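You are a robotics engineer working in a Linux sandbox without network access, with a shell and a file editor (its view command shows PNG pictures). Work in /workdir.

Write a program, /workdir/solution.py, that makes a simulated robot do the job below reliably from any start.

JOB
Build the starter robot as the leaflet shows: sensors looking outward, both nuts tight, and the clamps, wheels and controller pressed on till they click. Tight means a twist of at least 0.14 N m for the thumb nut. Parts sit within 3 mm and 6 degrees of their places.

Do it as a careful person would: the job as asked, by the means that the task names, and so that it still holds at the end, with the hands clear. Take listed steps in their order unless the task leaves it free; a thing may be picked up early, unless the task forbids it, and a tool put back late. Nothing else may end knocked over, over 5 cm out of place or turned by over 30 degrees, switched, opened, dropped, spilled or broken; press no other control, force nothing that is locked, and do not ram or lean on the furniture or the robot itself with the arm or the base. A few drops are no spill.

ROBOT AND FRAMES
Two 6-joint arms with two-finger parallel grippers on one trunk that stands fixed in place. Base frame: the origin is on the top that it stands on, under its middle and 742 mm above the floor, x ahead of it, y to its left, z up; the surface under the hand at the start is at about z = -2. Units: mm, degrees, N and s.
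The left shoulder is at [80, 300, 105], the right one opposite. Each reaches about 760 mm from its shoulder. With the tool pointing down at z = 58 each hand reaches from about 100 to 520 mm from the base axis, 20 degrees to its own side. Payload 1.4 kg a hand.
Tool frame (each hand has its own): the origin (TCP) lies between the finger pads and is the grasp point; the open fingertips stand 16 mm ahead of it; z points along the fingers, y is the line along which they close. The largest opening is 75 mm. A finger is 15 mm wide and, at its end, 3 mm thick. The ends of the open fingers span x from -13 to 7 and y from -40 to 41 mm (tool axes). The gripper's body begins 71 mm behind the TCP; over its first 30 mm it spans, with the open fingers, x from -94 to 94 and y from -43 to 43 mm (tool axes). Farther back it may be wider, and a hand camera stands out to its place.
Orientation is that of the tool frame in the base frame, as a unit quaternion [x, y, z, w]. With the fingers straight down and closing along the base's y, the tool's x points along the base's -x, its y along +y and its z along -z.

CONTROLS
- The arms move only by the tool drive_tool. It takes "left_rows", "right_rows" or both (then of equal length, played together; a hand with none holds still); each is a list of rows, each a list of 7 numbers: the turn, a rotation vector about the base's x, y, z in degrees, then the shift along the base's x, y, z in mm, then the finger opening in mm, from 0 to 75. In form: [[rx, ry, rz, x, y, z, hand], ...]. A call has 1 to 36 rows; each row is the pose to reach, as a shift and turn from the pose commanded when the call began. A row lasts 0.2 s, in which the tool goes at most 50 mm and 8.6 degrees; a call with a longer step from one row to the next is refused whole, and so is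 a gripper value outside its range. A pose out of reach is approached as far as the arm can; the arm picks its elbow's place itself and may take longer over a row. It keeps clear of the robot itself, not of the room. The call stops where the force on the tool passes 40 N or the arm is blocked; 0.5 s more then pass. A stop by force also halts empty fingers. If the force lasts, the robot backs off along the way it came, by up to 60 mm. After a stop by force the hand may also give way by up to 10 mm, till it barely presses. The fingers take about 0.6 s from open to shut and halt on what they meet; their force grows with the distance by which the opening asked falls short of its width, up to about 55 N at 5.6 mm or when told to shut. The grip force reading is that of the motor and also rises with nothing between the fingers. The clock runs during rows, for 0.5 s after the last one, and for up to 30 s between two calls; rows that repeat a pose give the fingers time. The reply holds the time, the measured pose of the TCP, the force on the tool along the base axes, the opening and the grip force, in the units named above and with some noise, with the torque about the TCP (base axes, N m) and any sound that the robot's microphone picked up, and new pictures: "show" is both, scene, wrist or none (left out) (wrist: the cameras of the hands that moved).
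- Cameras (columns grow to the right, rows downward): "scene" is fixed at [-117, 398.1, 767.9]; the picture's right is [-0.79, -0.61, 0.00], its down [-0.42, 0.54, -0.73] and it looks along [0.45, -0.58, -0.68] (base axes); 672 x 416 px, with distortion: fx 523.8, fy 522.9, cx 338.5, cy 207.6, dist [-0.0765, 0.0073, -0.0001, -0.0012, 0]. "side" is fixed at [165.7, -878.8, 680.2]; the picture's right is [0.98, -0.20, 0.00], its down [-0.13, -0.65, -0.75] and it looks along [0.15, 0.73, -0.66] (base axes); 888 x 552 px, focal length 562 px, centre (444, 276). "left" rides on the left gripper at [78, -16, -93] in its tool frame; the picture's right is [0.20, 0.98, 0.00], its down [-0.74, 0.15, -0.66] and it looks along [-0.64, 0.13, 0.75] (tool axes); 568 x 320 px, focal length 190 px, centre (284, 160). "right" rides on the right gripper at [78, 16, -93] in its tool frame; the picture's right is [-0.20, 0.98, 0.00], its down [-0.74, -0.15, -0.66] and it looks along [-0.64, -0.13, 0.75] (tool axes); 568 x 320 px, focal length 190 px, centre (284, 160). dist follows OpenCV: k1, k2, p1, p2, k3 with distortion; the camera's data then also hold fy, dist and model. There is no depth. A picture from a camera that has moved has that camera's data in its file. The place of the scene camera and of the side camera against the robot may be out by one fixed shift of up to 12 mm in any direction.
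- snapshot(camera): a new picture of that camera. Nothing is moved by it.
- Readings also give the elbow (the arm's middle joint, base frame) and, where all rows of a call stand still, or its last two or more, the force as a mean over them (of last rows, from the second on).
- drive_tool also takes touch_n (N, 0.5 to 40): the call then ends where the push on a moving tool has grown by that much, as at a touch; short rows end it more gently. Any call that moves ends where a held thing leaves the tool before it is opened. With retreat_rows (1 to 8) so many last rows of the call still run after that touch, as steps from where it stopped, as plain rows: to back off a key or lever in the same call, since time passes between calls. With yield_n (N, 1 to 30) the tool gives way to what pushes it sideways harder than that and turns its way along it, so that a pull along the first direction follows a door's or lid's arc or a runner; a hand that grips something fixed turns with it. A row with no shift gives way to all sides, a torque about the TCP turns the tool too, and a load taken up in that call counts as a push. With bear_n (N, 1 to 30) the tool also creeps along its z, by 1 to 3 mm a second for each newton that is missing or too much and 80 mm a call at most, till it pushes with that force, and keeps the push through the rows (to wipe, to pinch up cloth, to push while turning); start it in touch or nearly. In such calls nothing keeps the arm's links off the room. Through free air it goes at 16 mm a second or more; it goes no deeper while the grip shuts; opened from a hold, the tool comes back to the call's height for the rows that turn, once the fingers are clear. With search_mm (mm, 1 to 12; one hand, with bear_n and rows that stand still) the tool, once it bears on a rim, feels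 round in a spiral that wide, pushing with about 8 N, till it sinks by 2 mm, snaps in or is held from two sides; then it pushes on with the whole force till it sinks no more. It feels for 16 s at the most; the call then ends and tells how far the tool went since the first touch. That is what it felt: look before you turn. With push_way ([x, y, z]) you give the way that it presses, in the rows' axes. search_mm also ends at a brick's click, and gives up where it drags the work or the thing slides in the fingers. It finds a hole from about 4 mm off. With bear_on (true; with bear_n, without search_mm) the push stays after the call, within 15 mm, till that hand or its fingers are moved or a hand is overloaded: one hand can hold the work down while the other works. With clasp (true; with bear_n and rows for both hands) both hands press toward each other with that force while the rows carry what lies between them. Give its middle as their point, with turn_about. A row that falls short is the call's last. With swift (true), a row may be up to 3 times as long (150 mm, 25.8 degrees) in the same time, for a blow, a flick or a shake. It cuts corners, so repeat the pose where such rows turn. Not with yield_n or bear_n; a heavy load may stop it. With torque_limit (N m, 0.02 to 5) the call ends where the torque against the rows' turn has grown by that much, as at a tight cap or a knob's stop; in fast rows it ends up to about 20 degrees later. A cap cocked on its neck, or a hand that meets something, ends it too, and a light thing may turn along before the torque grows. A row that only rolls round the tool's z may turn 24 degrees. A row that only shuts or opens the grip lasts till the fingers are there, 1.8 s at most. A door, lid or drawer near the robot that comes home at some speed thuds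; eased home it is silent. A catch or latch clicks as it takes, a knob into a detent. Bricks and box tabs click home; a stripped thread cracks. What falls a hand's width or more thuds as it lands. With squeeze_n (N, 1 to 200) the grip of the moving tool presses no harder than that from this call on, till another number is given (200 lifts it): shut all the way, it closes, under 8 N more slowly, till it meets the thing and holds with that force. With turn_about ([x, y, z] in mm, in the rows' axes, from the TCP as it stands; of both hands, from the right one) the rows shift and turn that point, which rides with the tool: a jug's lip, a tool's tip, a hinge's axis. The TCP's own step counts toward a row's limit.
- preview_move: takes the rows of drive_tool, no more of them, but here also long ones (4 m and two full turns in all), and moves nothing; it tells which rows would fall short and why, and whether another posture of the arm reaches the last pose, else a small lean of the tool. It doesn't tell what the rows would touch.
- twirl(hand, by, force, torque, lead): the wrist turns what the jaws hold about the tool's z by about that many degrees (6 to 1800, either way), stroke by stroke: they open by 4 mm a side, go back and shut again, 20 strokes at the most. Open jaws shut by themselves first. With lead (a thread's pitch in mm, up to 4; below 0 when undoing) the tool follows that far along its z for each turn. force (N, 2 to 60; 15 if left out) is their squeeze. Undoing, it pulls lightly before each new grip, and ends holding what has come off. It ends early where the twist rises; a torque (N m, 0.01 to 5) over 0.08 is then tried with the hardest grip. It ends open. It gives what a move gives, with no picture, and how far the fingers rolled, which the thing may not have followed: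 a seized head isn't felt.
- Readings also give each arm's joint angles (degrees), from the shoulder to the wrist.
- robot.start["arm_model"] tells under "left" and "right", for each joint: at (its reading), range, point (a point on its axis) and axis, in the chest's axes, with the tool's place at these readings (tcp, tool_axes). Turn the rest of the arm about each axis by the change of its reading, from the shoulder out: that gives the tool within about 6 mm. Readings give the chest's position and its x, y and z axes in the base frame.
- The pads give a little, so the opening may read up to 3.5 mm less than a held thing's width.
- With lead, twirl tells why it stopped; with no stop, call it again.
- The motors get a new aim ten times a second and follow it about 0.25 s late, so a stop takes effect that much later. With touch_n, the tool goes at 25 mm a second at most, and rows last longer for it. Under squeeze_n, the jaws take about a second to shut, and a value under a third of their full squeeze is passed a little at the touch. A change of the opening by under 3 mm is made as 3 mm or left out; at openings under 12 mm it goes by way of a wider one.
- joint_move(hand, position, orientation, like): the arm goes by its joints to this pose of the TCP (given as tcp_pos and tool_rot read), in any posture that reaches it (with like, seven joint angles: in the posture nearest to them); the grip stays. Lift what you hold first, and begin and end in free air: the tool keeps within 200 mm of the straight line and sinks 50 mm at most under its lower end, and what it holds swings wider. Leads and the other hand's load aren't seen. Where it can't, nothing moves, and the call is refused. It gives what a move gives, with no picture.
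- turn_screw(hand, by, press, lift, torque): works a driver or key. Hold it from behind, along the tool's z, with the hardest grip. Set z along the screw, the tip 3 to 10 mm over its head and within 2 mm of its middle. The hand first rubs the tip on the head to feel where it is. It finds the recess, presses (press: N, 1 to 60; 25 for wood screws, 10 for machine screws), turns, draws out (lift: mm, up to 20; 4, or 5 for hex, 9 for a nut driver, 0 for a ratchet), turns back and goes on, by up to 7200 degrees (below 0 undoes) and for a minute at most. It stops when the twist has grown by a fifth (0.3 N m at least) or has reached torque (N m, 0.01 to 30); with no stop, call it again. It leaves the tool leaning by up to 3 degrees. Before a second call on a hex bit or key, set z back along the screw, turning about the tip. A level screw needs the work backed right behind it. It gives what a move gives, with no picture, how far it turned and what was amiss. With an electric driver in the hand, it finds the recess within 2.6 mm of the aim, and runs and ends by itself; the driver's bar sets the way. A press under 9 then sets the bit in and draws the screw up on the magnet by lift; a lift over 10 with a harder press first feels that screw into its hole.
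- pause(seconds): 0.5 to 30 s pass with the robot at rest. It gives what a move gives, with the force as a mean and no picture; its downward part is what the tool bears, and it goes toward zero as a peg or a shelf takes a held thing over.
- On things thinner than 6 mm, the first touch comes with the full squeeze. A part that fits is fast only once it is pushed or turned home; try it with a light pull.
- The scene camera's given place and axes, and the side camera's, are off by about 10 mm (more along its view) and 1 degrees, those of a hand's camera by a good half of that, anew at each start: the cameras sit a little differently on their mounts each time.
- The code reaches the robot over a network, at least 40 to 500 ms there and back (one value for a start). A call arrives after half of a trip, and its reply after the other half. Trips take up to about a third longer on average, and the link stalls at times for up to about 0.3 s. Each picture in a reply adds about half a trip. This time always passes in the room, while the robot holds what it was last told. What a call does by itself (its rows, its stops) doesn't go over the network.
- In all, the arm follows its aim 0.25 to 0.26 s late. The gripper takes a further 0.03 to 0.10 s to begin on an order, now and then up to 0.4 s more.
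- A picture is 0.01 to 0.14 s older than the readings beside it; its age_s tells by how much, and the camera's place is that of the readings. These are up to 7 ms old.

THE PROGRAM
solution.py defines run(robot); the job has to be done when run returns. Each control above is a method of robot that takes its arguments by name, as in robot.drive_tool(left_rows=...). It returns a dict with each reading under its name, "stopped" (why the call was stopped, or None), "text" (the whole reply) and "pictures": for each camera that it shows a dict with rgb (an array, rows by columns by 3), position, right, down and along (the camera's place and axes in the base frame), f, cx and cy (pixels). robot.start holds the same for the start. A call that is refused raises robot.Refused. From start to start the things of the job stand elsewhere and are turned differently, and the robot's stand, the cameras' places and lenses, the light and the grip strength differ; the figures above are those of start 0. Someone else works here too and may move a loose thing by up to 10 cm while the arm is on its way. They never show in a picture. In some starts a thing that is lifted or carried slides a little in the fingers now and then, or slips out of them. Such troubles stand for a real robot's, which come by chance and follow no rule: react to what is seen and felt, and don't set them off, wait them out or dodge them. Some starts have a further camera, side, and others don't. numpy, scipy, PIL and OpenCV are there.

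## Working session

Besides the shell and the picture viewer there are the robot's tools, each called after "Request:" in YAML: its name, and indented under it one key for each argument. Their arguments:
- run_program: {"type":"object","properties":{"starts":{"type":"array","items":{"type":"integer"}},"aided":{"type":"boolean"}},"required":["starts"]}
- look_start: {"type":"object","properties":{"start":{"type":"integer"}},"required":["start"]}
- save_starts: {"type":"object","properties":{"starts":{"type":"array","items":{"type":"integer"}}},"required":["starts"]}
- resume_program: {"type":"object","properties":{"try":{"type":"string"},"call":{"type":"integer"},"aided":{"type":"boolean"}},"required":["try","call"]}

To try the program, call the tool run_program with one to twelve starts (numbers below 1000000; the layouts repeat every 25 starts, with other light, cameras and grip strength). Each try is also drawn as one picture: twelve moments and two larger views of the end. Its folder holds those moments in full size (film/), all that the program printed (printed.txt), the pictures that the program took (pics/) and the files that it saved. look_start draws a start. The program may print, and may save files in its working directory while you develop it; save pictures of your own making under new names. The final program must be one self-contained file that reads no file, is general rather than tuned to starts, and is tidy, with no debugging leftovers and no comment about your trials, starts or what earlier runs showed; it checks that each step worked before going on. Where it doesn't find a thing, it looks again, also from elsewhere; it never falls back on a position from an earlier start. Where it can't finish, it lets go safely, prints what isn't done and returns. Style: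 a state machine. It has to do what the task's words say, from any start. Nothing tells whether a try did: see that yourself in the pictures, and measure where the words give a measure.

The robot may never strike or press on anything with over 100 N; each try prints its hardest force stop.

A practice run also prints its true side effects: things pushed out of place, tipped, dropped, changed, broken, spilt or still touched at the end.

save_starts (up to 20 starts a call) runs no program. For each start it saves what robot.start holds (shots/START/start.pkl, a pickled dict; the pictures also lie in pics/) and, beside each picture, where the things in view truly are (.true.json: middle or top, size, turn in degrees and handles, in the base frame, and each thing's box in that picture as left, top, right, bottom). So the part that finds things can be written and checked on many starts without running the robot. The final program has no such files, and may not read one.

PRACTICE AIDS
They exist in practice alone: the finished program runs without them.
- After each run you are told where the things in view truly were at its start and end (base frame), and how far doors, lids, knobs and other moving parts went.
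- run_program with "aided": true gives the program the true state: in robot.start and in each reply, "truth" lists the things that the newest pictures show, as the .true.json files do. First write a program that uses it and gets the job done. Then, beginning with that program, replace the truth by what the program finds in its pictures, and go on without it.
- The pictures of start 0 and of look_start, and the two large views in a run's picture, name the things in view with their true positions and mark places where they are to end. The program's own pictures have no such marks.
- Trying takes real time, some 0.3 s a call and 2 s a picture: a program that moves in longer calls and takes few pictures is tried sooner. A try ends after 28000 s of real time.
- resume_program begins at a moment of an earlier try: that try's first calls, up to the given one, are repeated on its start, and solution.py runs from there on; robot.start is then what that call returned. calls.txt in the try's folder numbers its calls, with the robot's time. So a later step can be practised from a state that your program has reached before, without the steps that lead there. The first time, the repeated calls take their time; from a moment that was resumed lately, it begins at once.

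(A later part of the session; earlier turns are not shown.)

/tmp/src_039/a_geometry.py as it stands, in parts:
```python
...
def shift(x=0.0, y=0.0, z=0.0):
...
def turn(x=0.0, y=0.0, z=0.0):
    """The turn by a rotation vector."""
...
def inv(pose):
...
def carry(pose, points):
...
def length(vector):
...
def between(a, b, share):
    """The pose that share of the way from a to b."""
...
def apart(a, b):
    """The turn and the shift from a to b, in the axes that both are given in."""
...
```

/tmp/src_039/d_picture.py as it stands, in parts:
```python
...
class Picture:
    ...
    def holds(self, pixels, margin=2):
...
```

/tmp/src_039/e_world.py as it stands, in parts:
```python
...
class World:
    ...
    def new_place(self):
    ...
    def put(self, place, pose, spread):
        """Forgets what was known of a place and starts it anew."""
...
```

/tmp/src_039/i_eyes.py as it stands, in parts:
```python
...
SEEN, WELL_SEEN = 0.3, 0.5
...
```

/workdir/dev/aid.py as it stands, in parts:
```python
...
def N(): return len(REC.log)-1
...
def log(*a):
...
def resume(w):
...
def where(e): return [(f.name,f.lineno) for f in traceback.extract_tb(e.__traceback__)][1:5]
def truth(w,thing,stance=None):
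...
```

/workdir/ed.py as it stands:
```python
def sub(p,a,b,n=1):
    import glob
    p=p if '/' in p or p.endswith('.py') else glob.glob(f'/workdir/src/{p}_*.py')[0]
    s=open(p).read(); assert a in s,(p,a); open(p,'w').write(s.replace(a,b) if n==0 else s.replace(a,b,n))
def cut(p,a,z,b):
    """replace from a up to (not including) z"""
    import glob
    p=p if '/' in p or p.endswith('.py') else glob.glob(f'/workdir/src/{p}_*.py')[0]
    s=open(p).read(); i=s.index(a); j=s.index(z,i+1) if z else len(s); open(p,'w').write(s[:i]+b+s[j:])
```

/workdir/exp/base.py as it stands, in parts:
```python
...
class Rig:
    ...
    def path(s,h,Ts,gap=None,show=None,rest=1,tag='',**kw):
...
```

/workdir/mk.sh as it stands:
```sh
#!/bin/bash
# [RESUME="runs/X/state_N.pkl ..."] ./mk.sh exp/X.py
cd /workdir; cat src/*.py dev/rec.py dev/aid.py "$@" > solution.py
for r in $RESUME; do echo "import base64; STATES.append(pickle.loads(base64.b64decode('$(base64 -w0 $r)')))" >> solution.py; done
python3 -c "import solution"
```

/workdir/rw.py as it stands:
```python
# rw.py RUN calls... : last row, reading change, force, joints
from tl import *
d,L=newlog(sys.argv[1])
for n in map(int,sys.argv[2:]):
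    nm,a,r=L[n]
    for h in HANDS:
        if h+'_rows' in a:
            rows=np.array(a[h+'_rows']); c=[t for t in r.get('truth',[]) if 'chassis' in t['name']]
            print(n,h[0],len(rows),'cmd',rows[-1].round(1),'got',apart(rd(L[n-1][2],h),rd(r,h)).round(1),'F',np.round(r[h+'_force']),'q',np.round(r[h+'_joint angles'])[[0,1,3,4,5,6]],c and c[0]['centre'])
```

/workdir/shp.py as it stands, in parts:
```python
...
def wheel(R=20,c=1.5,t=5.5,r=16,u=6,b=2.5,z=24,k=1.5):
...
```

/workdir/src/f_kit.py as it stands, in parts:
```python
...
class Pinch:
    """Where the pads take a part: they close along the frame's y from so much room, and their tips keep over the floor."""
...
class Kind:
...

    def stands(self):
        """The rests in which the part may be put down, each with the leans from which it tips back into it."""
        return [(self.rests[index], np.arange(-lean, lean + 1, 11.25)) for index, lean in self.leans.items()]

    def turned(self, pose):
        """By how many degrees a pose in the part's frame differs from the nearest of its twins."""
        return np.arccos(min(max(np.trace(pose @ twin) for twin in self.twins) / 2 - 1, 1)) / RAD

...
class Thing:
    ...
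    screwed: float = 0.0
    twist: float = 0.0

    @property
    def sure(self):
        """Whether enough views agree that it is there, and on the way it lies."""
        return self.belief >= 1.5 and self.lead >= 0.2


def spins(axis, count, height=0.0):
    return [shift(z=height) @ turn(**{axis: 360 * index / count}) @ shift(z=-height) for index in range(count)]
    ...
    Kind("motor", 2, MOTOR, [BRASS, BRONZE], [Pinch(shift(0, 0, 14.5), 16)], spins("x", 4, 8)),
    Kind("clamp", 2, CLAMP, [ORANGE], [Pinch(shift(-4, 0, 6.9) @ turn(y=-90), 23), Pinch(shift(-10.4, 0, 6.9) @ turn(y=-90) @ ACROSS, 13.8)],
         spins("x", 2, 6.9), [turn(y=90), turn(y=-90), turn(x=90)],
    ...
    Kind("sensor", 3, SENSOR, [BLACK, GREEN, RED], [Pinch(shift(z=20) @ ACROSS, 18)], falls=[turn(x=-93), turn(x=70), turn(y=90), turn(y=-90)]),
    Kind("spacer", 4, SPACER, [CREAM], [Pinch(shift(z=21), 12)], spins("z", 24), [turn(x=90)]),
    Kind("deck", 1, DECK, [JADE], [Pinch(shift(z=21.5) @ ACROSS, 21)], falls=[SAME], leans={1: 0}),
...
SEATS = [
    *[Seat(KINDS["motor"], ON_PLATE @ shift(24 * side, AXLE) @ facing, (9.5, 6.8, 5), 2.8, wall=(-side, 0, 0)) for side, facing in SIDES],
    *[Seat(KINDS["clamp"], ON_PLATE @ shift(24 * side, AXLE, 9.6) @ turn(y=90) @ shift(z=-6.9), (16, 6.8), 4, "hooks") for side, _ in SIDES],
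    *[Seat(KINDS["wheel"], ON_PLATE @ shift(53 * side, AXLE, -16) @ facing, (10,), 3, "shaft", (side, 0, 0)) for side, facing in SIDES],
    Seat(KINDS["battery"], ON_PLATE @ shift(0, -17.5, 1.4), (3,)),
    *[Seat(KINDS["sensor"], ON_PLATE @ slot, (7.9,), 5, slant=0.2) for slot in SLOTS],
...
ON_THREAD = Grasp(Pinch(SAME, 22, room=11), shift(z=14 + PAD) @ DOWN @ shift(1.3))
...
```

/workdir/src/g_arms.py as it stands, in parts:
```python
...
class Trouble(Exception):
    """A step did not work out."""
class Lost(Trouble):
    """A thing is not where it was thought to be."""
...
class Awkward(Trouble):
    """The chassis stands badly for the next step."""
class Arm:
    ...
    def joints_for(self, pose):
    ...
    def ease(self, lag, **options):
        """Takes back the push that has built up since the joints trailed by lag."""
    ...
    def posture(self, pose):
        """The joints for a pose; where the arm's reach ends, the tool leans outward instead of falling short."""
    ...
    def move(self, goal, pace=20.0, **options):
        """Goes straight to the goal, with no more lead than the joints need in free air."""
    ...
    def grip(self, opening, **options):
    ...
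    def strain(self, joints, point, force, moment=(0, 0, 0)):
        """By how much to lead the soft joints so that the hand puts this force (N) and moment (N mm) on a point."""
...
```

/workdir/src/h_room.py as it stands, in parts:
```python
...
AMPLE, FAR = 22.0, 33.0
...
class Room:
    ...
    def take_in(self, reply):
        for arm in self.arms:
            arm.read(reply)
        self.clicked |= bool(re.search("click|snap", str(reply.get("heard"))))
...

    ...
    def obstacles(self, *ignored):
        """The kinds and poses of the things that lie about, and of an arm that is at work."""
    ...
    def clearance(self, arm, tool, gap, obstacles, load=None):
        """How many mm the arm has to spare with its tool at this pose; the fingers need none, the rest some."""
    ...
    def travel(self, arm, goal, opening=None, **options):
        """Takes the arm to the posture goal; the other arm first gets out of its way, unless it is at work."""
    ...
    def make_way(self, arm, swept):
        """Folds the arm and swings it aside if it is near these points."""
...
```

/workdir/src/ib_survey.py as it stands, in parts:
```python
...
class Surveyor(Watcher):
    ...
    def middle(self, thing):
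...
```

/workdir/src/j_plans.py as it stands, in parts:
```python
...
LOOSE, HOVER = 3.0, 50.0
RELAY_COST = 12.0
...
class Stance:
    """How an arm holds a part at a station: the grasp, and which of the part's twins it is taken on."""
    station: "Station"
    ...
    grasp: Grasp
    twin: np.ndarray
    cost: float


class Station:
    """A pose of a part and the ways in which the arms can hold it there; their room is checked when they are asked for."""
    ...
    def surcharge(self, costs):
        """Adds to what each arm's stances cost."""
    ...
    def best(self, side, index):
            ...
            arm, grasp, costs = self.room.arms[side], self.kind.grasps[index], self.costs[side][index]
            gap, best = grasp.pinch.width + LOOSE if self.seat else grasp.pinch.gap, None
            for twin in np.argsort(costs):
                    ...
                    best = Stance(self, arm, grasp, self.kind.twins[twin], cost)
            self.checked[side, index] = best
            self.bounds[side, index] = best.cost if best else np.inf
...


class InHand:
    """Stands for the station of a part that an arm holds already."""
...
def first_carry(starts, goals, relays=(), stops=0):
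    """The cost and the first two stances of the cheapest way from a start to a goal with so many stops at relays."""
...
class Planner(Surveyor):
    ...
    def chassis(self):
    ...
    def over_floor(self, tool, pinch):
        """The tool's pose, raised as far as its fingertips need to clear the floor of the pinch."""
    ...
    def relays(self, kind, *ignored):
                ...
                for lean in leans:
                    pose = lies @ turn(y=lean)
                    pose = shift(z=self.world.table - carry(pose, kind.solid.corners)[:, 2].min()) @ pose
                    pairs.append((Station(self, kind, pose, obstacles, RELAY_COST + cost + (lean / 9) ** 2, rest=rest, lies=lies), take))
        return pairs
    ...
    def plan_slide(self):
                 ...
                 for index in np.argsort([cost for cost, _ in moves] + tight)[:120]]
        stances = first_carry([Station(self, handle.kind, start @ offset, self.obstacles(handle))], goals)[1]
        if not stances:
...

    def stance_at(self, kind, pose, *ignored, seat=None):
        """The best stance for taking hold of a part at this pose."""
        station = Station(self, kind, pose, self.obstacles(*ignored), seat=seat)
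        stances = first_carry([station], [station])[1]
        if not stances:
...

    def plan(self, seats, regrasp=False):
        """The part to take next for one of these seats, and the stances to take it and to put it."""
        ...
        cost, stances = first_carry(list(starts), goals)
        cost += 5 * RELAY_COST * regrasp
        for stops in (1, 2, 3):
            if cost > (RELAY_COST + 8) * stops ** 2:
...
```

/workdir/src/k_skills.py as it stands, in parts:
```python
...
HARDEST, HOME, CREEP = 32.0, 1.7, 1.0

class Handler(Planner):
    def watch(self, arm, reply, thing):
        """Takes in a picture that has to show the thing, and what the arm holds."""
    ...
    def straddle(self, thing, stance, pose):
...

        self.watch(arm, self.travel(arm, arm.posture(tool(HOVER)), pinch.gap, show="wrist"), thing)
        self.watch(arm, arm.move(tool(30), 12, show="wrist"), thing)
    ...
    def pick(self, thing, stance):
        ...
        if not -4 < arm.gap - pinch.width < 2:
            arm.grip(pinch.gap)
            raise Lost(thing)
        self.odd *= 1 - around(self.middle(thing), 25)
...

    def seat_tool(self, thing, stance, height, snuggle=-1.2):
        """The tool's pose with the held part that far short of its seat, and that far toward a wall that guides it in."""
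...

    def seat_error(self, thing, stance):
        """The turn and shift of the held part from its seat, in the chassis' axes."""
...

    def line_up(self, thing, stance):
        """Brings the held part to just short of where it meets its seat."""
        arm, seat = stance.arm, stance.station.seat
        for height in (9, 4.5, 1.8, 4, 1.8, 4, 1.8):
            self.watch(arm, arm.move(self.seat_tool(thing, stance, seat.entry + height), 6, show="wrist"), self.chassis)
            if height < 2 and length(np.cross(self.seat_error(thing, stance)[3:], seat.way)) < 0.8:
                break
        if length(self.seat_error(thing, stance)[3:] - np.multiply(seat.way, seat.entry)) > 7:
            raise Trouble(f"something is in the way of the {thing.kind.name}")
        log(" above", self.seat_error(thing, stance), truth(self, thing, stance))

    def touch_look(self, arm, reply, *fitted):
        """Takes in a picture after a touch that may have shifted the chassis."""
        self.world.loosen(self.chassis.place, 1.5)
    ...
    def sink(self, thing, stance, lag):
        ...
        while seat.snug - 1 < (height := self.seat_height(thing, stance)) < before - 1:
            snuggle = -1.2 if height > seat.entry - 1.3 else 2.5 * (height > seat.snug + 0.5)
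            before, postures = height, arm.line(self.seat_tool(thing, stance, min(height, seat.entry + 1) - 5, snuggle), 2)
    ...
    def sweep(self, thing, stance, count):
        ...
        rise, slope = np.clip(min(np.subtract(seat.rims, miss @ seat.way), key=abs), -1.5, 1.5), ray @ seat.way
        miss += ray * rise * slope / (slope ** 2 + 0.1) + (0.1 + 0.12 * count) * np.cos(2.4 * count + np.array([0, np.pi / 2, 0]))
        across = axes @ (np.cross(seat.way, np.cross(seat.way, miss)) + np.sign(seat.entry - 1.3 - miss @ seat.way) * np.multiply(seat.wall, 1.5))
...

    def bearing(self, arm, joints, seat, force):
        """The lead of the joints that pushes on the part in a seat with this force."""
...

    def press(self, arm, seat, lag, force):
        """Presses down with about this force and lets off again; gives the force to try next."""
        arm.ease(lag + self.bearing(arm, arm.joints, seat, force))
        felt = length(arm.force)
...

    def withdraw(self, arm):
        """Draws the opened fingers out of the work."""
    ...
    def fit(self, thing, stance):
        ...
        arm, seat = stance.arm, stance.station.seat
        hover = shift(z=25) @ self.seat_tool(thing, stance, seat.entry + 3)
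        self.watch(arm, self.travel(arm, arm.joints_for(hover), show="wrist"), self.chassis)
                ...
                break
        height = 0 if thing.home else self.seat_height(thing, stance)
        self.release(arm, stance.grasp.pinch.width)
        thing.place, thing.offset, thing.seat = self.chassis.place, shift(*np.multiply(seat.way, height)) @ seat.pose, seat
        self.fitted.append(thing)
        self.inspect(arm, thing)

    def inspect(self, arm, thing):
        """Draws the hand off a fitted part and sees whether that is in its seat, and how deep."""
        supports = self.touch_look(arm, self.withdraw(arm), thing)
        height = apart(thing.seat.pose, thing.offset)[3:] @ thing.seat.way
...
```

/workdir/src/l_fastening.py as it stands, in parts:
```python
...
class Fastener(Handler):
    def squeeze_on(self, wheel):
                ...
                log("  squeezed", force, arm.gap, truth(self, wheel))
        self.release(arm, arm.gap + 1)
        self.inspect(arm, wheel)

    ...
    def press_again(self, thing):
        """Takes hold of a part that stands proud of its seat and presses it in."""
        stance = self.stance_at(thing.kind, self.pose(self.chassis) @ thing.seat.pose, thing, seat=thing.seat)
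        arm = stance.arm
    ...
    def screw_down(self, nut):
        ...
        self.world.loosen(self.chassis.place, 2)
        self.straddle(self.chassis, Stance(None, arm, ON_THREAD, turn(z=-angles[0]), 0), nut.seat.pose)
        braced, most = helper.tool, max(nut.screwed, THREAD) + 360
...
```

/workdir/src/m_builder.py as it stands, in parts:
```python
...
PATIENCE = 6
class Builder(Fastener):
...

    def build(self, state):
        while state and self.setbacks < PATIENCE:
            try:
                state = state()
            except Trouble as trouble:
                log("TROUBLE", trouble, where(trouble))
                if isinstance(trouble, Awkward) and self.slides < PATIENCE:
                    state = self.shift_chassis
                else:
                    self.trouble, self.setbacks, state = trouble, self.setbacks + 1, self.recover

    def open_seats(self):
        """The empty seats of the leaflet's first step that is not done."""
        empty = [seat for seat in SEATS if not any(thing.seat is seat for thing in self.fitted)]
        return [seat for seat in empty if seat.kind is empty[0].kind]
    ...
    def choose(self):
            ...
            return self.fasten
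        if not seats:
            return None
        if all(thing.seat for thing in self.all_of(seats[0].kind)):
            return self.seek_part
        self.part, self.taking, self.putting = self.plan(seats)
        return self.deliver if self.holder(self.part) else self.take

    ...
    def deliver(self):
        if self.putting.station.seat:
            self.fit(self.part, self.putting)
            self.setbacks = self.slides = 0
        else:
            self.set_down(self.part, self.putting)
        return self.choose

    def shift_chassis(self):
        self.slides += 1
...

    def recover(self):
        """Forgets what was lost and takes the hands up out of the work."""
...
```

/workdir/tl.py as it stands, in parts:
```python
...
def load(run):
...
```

```bash
cd /workdir && cat > /tmp/e.py <<'E'
import sys; sys.path.insert(0,'/workdir')
from ed import *
IB='src/ib_survey.py'
# leans about each closing axis
cut('f','    def stands(self):','    def turned(','''    def stands(self):
        """The rests in which the part may be put down, each with the leans from which it tips back into it."""
        axes = [pinch.frame[:3, 1] for pinch in self.pinches]
        return [(self.rests[index], {tuple(angle * axis) for angle in np.arange(-lean, lean + 1, 11.25) for axis in axes})
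                for index, lean in self.leans.items()]

''')
sub('j','pose = lies @ turn(y=lean)','pose = lies @ turn(*lean)'); sub('j','(lean / 9) ** 2, rest=rest','(length(lean) / 9) ** 2, rest=rest')
sub('f','[Pinch(shift(z=21), 12)], spins("z", 24), [turn(x=90)])','[Pinch(shift(z=21), 12)], spins("z", 24), [turn(x=90)], {0: 11.25})')
sub('f','shift(-10.4, 0, 6.9)','shift(-10.8, 0, 6.9)')
sub('f','''    twist: float = 0.0

''','''    twist: float = 0.0
    tries: int = 0

    @property
    def proud(self):
        """How far it stands out of its seat."""
        return apart(self.seat.pose, self.offset)[3:] @ self.seat.way

''')
# narrower gaps
sub('j','''    """How an arm holds a part at a station: the grasp, and which of the part's twins it is taken on."""''','''    """How an arm holds a part at a station: the grasp, the twin of the part that it is taken on, and the fingers' opening."""''')
sub('j','    twin: np.ndarray\n    cost: float\n','    twin: np.ndarray\n    gap: float\n    cost: float = 0.0\n')
cut('j','            gap, best = grasp.pinch.width + LOOSE','            self.checked[side, index] = best','''            pinch, best = grasp.pinch, None
            rooms = {LOOSE: 0} if self.seat else {pinch.room: 0, pinch.room / 2: pinch.room / 2}
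            for twin, (room, extra) in itertools.product(np.argsort(costs), rooms.items()):
                if costs[twin] + extra >= (best.cost if best else np.inf):
                    continue
                tool, hover = self.room.over_floor(self.tools[index, twin], pinch), self.hovers[index, twin]
                spare = AMPLE if tool[2, 3] - self.tools[index, twin, 2, 3] < 5 else -1
                for pose in (tool, between(tool, hover, 0.3), hover, self.way_in @ tool):
                    spare = min(spare, self.room.clearance(arm, pose, pinch.width + room, self.obstacles)) if spare > -1 else spare
                cost = costs[twin] + extra + 6 * max(1.5 - spare, 0)
                if spare > (-0.5 if self.seat else 0.5) and cost < (best.cost if best else np.inf):
                    best = Stance(self, arm, grasp, self.kind.twins[twin], pinch.width + room, cost)
''')
sub('k','arm.posture(tool(HOVER)), pinch.gap, show','arm.posture(tool(HOVER)), stance.gap, show')
sub('k','            arm.grip(pinch.gap)\n','            arm.grip(stance.gap)\n')
sub('l','turn(z=-angles[0]), 0), nut.seat.pose)','turn(z=-angles[0]), ON_THREAD.pinch.gap), nut.seat.pose)')
sub('l','self.pose(self.chassis) @ thing.seat.pose, thing, seat=thing.seat)','self.pose(thing), thing)')
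sub('j','''    def stance_at(self, kind, pose, *ignored, seat=None):''','''    def stance_at(self, kind, pose, *ignored):''')
sub('j','self.obstacles(*ignored), seat=seat)\n        stances','self.obstacles(*ignored))\n        stances')
# insertion
cut('k','    def line_up(','    def touch_look','''    def line_up(self, thing, stance):
        """Brings the held part to just short of where it meets its seat."""
        arm, seat = stance.arm, stance.station.seat
        for height in (9, 4.5, 1.8, 4, 1.8, 4, 1.8)[bool(self.aside.any()):]:
            self.watch(arm, arm.move(self.seat_tool(thing, stance, seat.entry + height), 6, show="wrist"), self.chassis)
            miss = self.seat_error(thing, stance)[3:] - self.aim(seat, seat.entry)
            if height < 2 and length(np.cross(miss, seat.way)) < 0.8:
                break
        if length(miss) > 7:
            raise Awkward(f"something is in the way of the {thing.kind.name}")
        log(" above", self.seat_error(thing, stance), truth(self, thing, stance))

''')
cut('k','    def seat_tool(','    def seat_error(','''    def aim(self, seat, height, snuggle=-1.0):
        """The shift of a part that is so far short of its seat, and so far toward a wall that guides it in."""
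        return np.dot((height, snuggle), (seat.way, seat.wall)) + np.cross(seat.way, self.aside)

    def seat_tool(self, thing, stance, *shortfall):
        """The tool's pose with the held part short of its seat."""
        seat = stance.station.seat
        return self.pose(self.chassis) @ shift(*self.aim(seat, *shortfall)) @ seat.pose @ stance.twin @ inv(thing.offset)

''')
sub('k','snuggle = -1.2 if height','snuggle = -1 if height')
sub('k','''class Handler(Planner):
''','''def scatter(count):
    """The points of a spiral that fills the plane evenly, from its middle out."""
    return np.sqrt(count) * np.cos(2.4 * count + np.array([0, np.pi / 2, 0]))


class Handler(Planner):
    aside = np.zeros(3)

''')
sub('k','(0.1 + 0.12 * count) * np.cos(2.4 * count + np.array([0, np.pi / 2, 0]))','0.3 * scatter(count + 0.1)')
cut('k','        arm.ease(lag + self.bearing(arm, arm.joints, seat, force))','    def withdraw(','''        foot, before = carry(self.pose(self.chassis), seat.foot), arm.tool
        arm.ease(lag + arm.strain(arm.joints, foot, self.pose(self.chassis)[:3, :3] @ seat.push * force))
        felt = length(arm.force)
        reply = arm.ease(lag, show="wrist")
        dragged = (carry(arm.tool @ inv(before), foot) - foot)[:2]
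        if length(dragged) > 3:
            self.world.put(self.chassis.place, shift(*dragged) @ self.pose(self.chassis), 2)
        self.touch_look(arm, reply)
        return min(force * min(1.35, HARDEST / (felt + 1)), 1.15 * HARDEST)

    def insert(self, thing, stance, attempt):
        """Feels the held part into its seat and presses it, if it is pressed from above; gives whether it is in."""
        arm, seat = stance.arm, stance.station.seat
        lag, force, presses = arm.lag, 15 if seat.snug else 6, 0
        for count in range(7):
            height = self.sink(thing, stance, lag)
            if not seat.short and height < seat.snug + 2.5:
                harder = self.press(arm, seat, lag, force)
                log("  pushed", self.seat_error(thing, stance), round(force), truth(self, thing, stance))
                height = self.seat_height(thing, stance)
                thing.home = self.clicked if seat.hold else height < HOME
                if height < seat.snug + 1.2:
                    force, presses = harder, presses + 1
            if thing.home or presses > 3 or count > 1 + presses or (seat.short and height < self.deepest(thing, stance) + 1.2):
                break
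            self.sweep(thing, stance, count + 2 * attempt)
        arm.ease(lag)
        return thing.home or height < self.deepest(thing, stance) + 1.5

    def deepest(self, thing, stance):
        """How far short of its seat the held part is when it binds, or when the fingers meet what is built."""
        arm, seat, built = stance.arm, stance.station.seat, [(part.kind, self.pose(part)) for part in self.fitted]
        return next((height for height in np.arange(seat.snug, seat.snug + 4, 0.5)
                     if self.clearance(arm, self.seat_tool(thing, stance, height), arm.gap, built) > -0.5), seat.snug)

''')
cut('k','    def bearing(','    def press(','')
cut('k','        hover = shift(z=25) @ self.seat_tool','        height = 0 if thing.home','''        self.clicked, self.aside = False, np.zeros(3)
        hover = shift(z=25) @ self.seat_tool(thing, stance, seat.entry + 3)
        self.watch(arm, self.travel(arm, arm.joints_for(hover), show="wrist"), self.chassis)
        for attempt in range(6):
            self.aside = 0.6 * scatter(attempt) * (-1) ** self.setbacks
            self.line_up(thing, stance)
            if attempt == 5:
                raise Trouble(f"the {thing.kind.name} does not go in")
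            if self.insert(thing, stance, attempt):
                break
''')
sub('k','shift(*np.multiply(seat.way, height)) @ seat.pose, seat\n','shift(*np.multiply(seat.way, height)) @ seat.pose, seat\n        thing.tries = 0\n')
cut('k','        supports = self.touch_look(arm, self.withdraw(arm), thing)',None,'''        support = self.touch_look(arm, self.withdraw(arm), thing)[thing]
        if not thing.seat.hold and support > SEEN:
            thing.home = abs(thing.proud) < HOME + (1.5 if thing.home else 0.5 + 0.3 * thing.tries)
        elif thing.seat.hold in ("hooks", "shaft", "click"):
            thing.home = self.clicked
        log(" fitted", thing.kind.name, thing.home, round(thing.proud, 1), round(support, 2), truth(self, thing))
        if thing.home:
            thing.offset = thing.seat.pose
        elif support < SEEN / 2 and thing.tries > 1:
            raise Lost(thing)


''')
sub('l','''        self.release(arm, arm.gap + 1)
        self.inspect(arm, wheel)''','''        width = arm.gap + 1
        self.release(arm, width)
        self.inspect(arm, wheel)
        if width < 46 and not wheel.home:
            raise Lost(wheel)''')
sub('j','''    def plan(self, seats, regrasp=False):''','''    def plan_rest(self, arm):
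        """The stance in which to put down what an arm holds."""
        stances = first_carry([InHand(arm)], [put for put, _ in self.relays(arm.held.kind)])[1]
        if not stances:
            raise Trouble(f"there is no place to put the {arm.held.kind.name}")
        return stances[1]

    def plan(self, seats):''')
sub('j','        cost += 5 * RELAY_COST * regrasp\n','')
cut('m','    def build(self, state):','    def open_seats','''    def build(self, state):
        while state:
            try:
                state = state()
            except (Trouble, ArithmeticError, LookupError, ValueError) as trouble:
                log("TROUBLE", repr(trouble), where(trouble))
                self.trouble = trouble
                if isinstance(trouble, Awkward) and self.slides < 3:
                    state = self.shift_chassis
                else:
                    self.setbacks += 1
                    state = self.recover if self.setbacks < PATIENCE else self.finish

''')
sub('m','''        if not seats:
            return None
''','''        if not seats:
            return self.finish
''')
sub('m','''        self.part, self.taking, self.putting = self.plan(seats)
''','''        if self.setbacks in (2, 4) and self.trouble:
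            return self.put_aside
        self.part, self.taking, self.putting = self.plan(seats)
''')
cut('m','    def shift_chassis(self):','    def recover(','''    def put_aside(self):
        """Empties the hands, so that a part can be taken afresh."""
        self.trouble = None
        for arm in self.arms:
            if arm.held:
                self.set_down(arm.held, self.plan_rest(arm))
        return self.choose

    def shift_chassis(self):
        self.slides += 1
        self.lift_hands()
        self.slide(*self.plan_slide())
        return self.choose

    def fasten(self):
        part = self.part = next(thing for thing in self.fitted if not thing.home)
        if part.tries and part.proud > part.seat.snug + 1.5 and not part.screwed:
            return self.take_out
        ways = {"": self.press_again, "hooks": self.press_on, "click": self.press_on, "shaft": self.squeeze_on, "thread": self.screw_down}
        part.tries += 1
        ways[part.seat.hold](part)
        if not part.home:
            raise Trouble(f"the {part.kind.name} is not fast")
        self.setbacks = self.slides = 0
        return self.choose

    def take_out(self):
        """Takes a part that has missed its seat off the chassis again."""
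        part, stance = self.part, self.stance_at(self.part.kind, self.pose(self.part), self.part)
        self.fitted.remove(part)
        part.seat, part.place = None, self.world.new_place()
        self.world.put(part.place, self.pose(self.chassis), 2)
        self.pick(part, stance)
        return self.choose

''')
sub('m','''            self.fit(self.part, self.putting)
            self.setbacks = self.slides = 0
''','''            self.fit(self.part, self.putting)
            if self.part.home:
                self.setbacks = self.slides = 0
''')
cut('m','''        for arm in self.arms:
            if arm.tool[2, 3] < self.world.table + 75:''',None,'''        self.lift_hands()
        return self.choose

    def lift_hands(self):
        for arm in sorted(self.arms, key=lambda arm: arm.busy):
            if arm.tool[2, 3] < self.world.table + 85:
                arm.command, arm.busy = None, False
                arm.move(shift(z=10) @ arm.tool @ shift(z=arm.tool[2, 3] - self.world.table - 85), 8)

    def finish(self):
        """Puts down what is held, takes the hands clear of the work and tells what isn't done."""
        trouble = self.trouble
        for step in (self.lift_hands, self.put_aside, *(functools.partial(self.stand_back, arm) for arm in self.arms)):
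            with contextlib.suppress(Trouble, ArithmeticError, LookupError, ValueError):
                step()
        left = [seat.kind.name for seat in SEATS if not any(thing.seat is seat and thing.home for thing in self.fitted)]
        print(f"Stopped because {trouble}. Not done: {', '.join(left)}." if left else "The starter robot is built.")

    def stand_back(self, arm):
        self.make_way(arm, self.middle(self.chassis)[None] + [(0, 0, 0), (0, 0, 100)])


def run(robot):
    builder = Builder(robot)
    builder.build(builder.orient)
''')
sub('j','''        stances = first_carry([Station(self, handle.kind, start @ offset, self.obstacles(handle))], goals)[1]''','''        here = Station(self, handle.kind, start @ offset, self.obstacles(handle))
        here.surcharge([np.inf if arm.held else 0 for arm in self.arms])
        stances = first_carry([here], goals)[1]''')
E
python3 /tmp/e.py && grep -n "def length" -A3 src/a_geometry.py && cat > exp/b2.py <<'E'
def main(robot):
    w=Builder(robot)
    c=[t['centre'][:2] for t in robot.start.get('truth',[]) if 'chassis' in t['name']]
    if c and any(length(np.subtract(c[0],p))<3 for p in globals().get('LATE',[])):
        SEATS[:]=[s for s in SEATS if s.kind.name not in ('motor','clamp','wheel','sensor')]
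    w.build(w.choose if resume(w) else w.orient)
    print('home',sum(t.home for t in w.fitted),'of',len(SEATS),'calls',N())
E
cat > late.py <<'E'
import sys,pickle
print('LATE=',[[t['centre'][:2] for t in __import__('json').load(open(f)) if 'chassis' in t['name']] for s in sys.argv[1:] for f in [f'shots/{s}/pics/000_scene.true.json']])
E
ls shots/0 shots/0/pics; head -c 300 shots/0/pics/*scene.true.json; python3 t_a.py | sed 's/array//g'
```

```text
53:def length(vector):
54-    return np.sqrt(np.einsum("...i,...i", vector, vector))
55-
56-
shots/0:
pics
start.pkl

shots/0/pics:
000_left.json
000_left.png
000_left.true.json
000_right.json
000_right.png
000_right.true.json
000_scene.json
000_scene.png
000_scene.true.json
000_side.json
000_side.png
000_side.true.json
{"time_s": 0.0, "things": [{"name": "robot chassis", "centre": [287.0, -230.0, 23.0], "size": [92.0, 119.0, 49.0], "yaw": -11.0, "tilt": 0, "foot_top_z": [-2.0, 48.0], "box": [331, 214, 399, 265]}, {"name": "square motor", "centre": [230.0, -117.0, 6.0], "size": [16.0, 16.0, 51.0], "yaw": 81.0, "tilplan motor 0 left [84.1 65.4] [332.9  70.9] [0, 0]
no motor can be brought to its place
plan motor 48 left [ 98.  187.3] [360. 500.] [22, 22]
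1
[[  0.2  -0.    1.  288.7]
 [  1.    0.   -0.2 164.7]
 [  0.    1.    0.    1.6]
 [  0.    0.    0.    1. ]]
[(13.8, -11), (13.8, 0), (13.8, 11), (13.8, 22), (13.8, -11), (13.8, 0), (13.8, 11), (13.8, 22)]
[(13.8, -34), (13.8, -34)]
264 [([110.,  75.]), ([110. ,  68.1]), ([  78.1, -100. ]), ([  89.9, -104.9]), ([ 255.1, -104.9]), ([ 428.1, -150. ]), ([ 439.9, -154.9]), ([ 430.1, -229.9]), ([-90., 100.]), ([-90. ,  93.1])]
53.486122649526244
90.86085967260787
128.23559669568948
165.61033371877113
```

```bash
cd /workdir && cat > late.py <<'E'
import sys,json
print('LATE=',[[t['centre'][:2] for t in json.load(open(f'shots/{s}/pics/000_scene.true.json'))['things']+json.load(open(f'shots/{s}/pics/000_side.true.json'))['things'] if 'chassis' in t['name']][0] for s in sys.argv[1:]])
E
python3 late.py 1 5 10 16 20 22 > /tmp/late.py; cat /tmp/late.py; ./mk.sh exp/b2.py /tmp/late.py; python3 -m pyflakes solution.py 2>/dev/null | head
```

```text
LATE= [[362.0, -198.0], [355.0, -165.0], [410.0, -25.0], [336.0, 90.0], [371.0, 119.0], [255.0, 271.0]]
```

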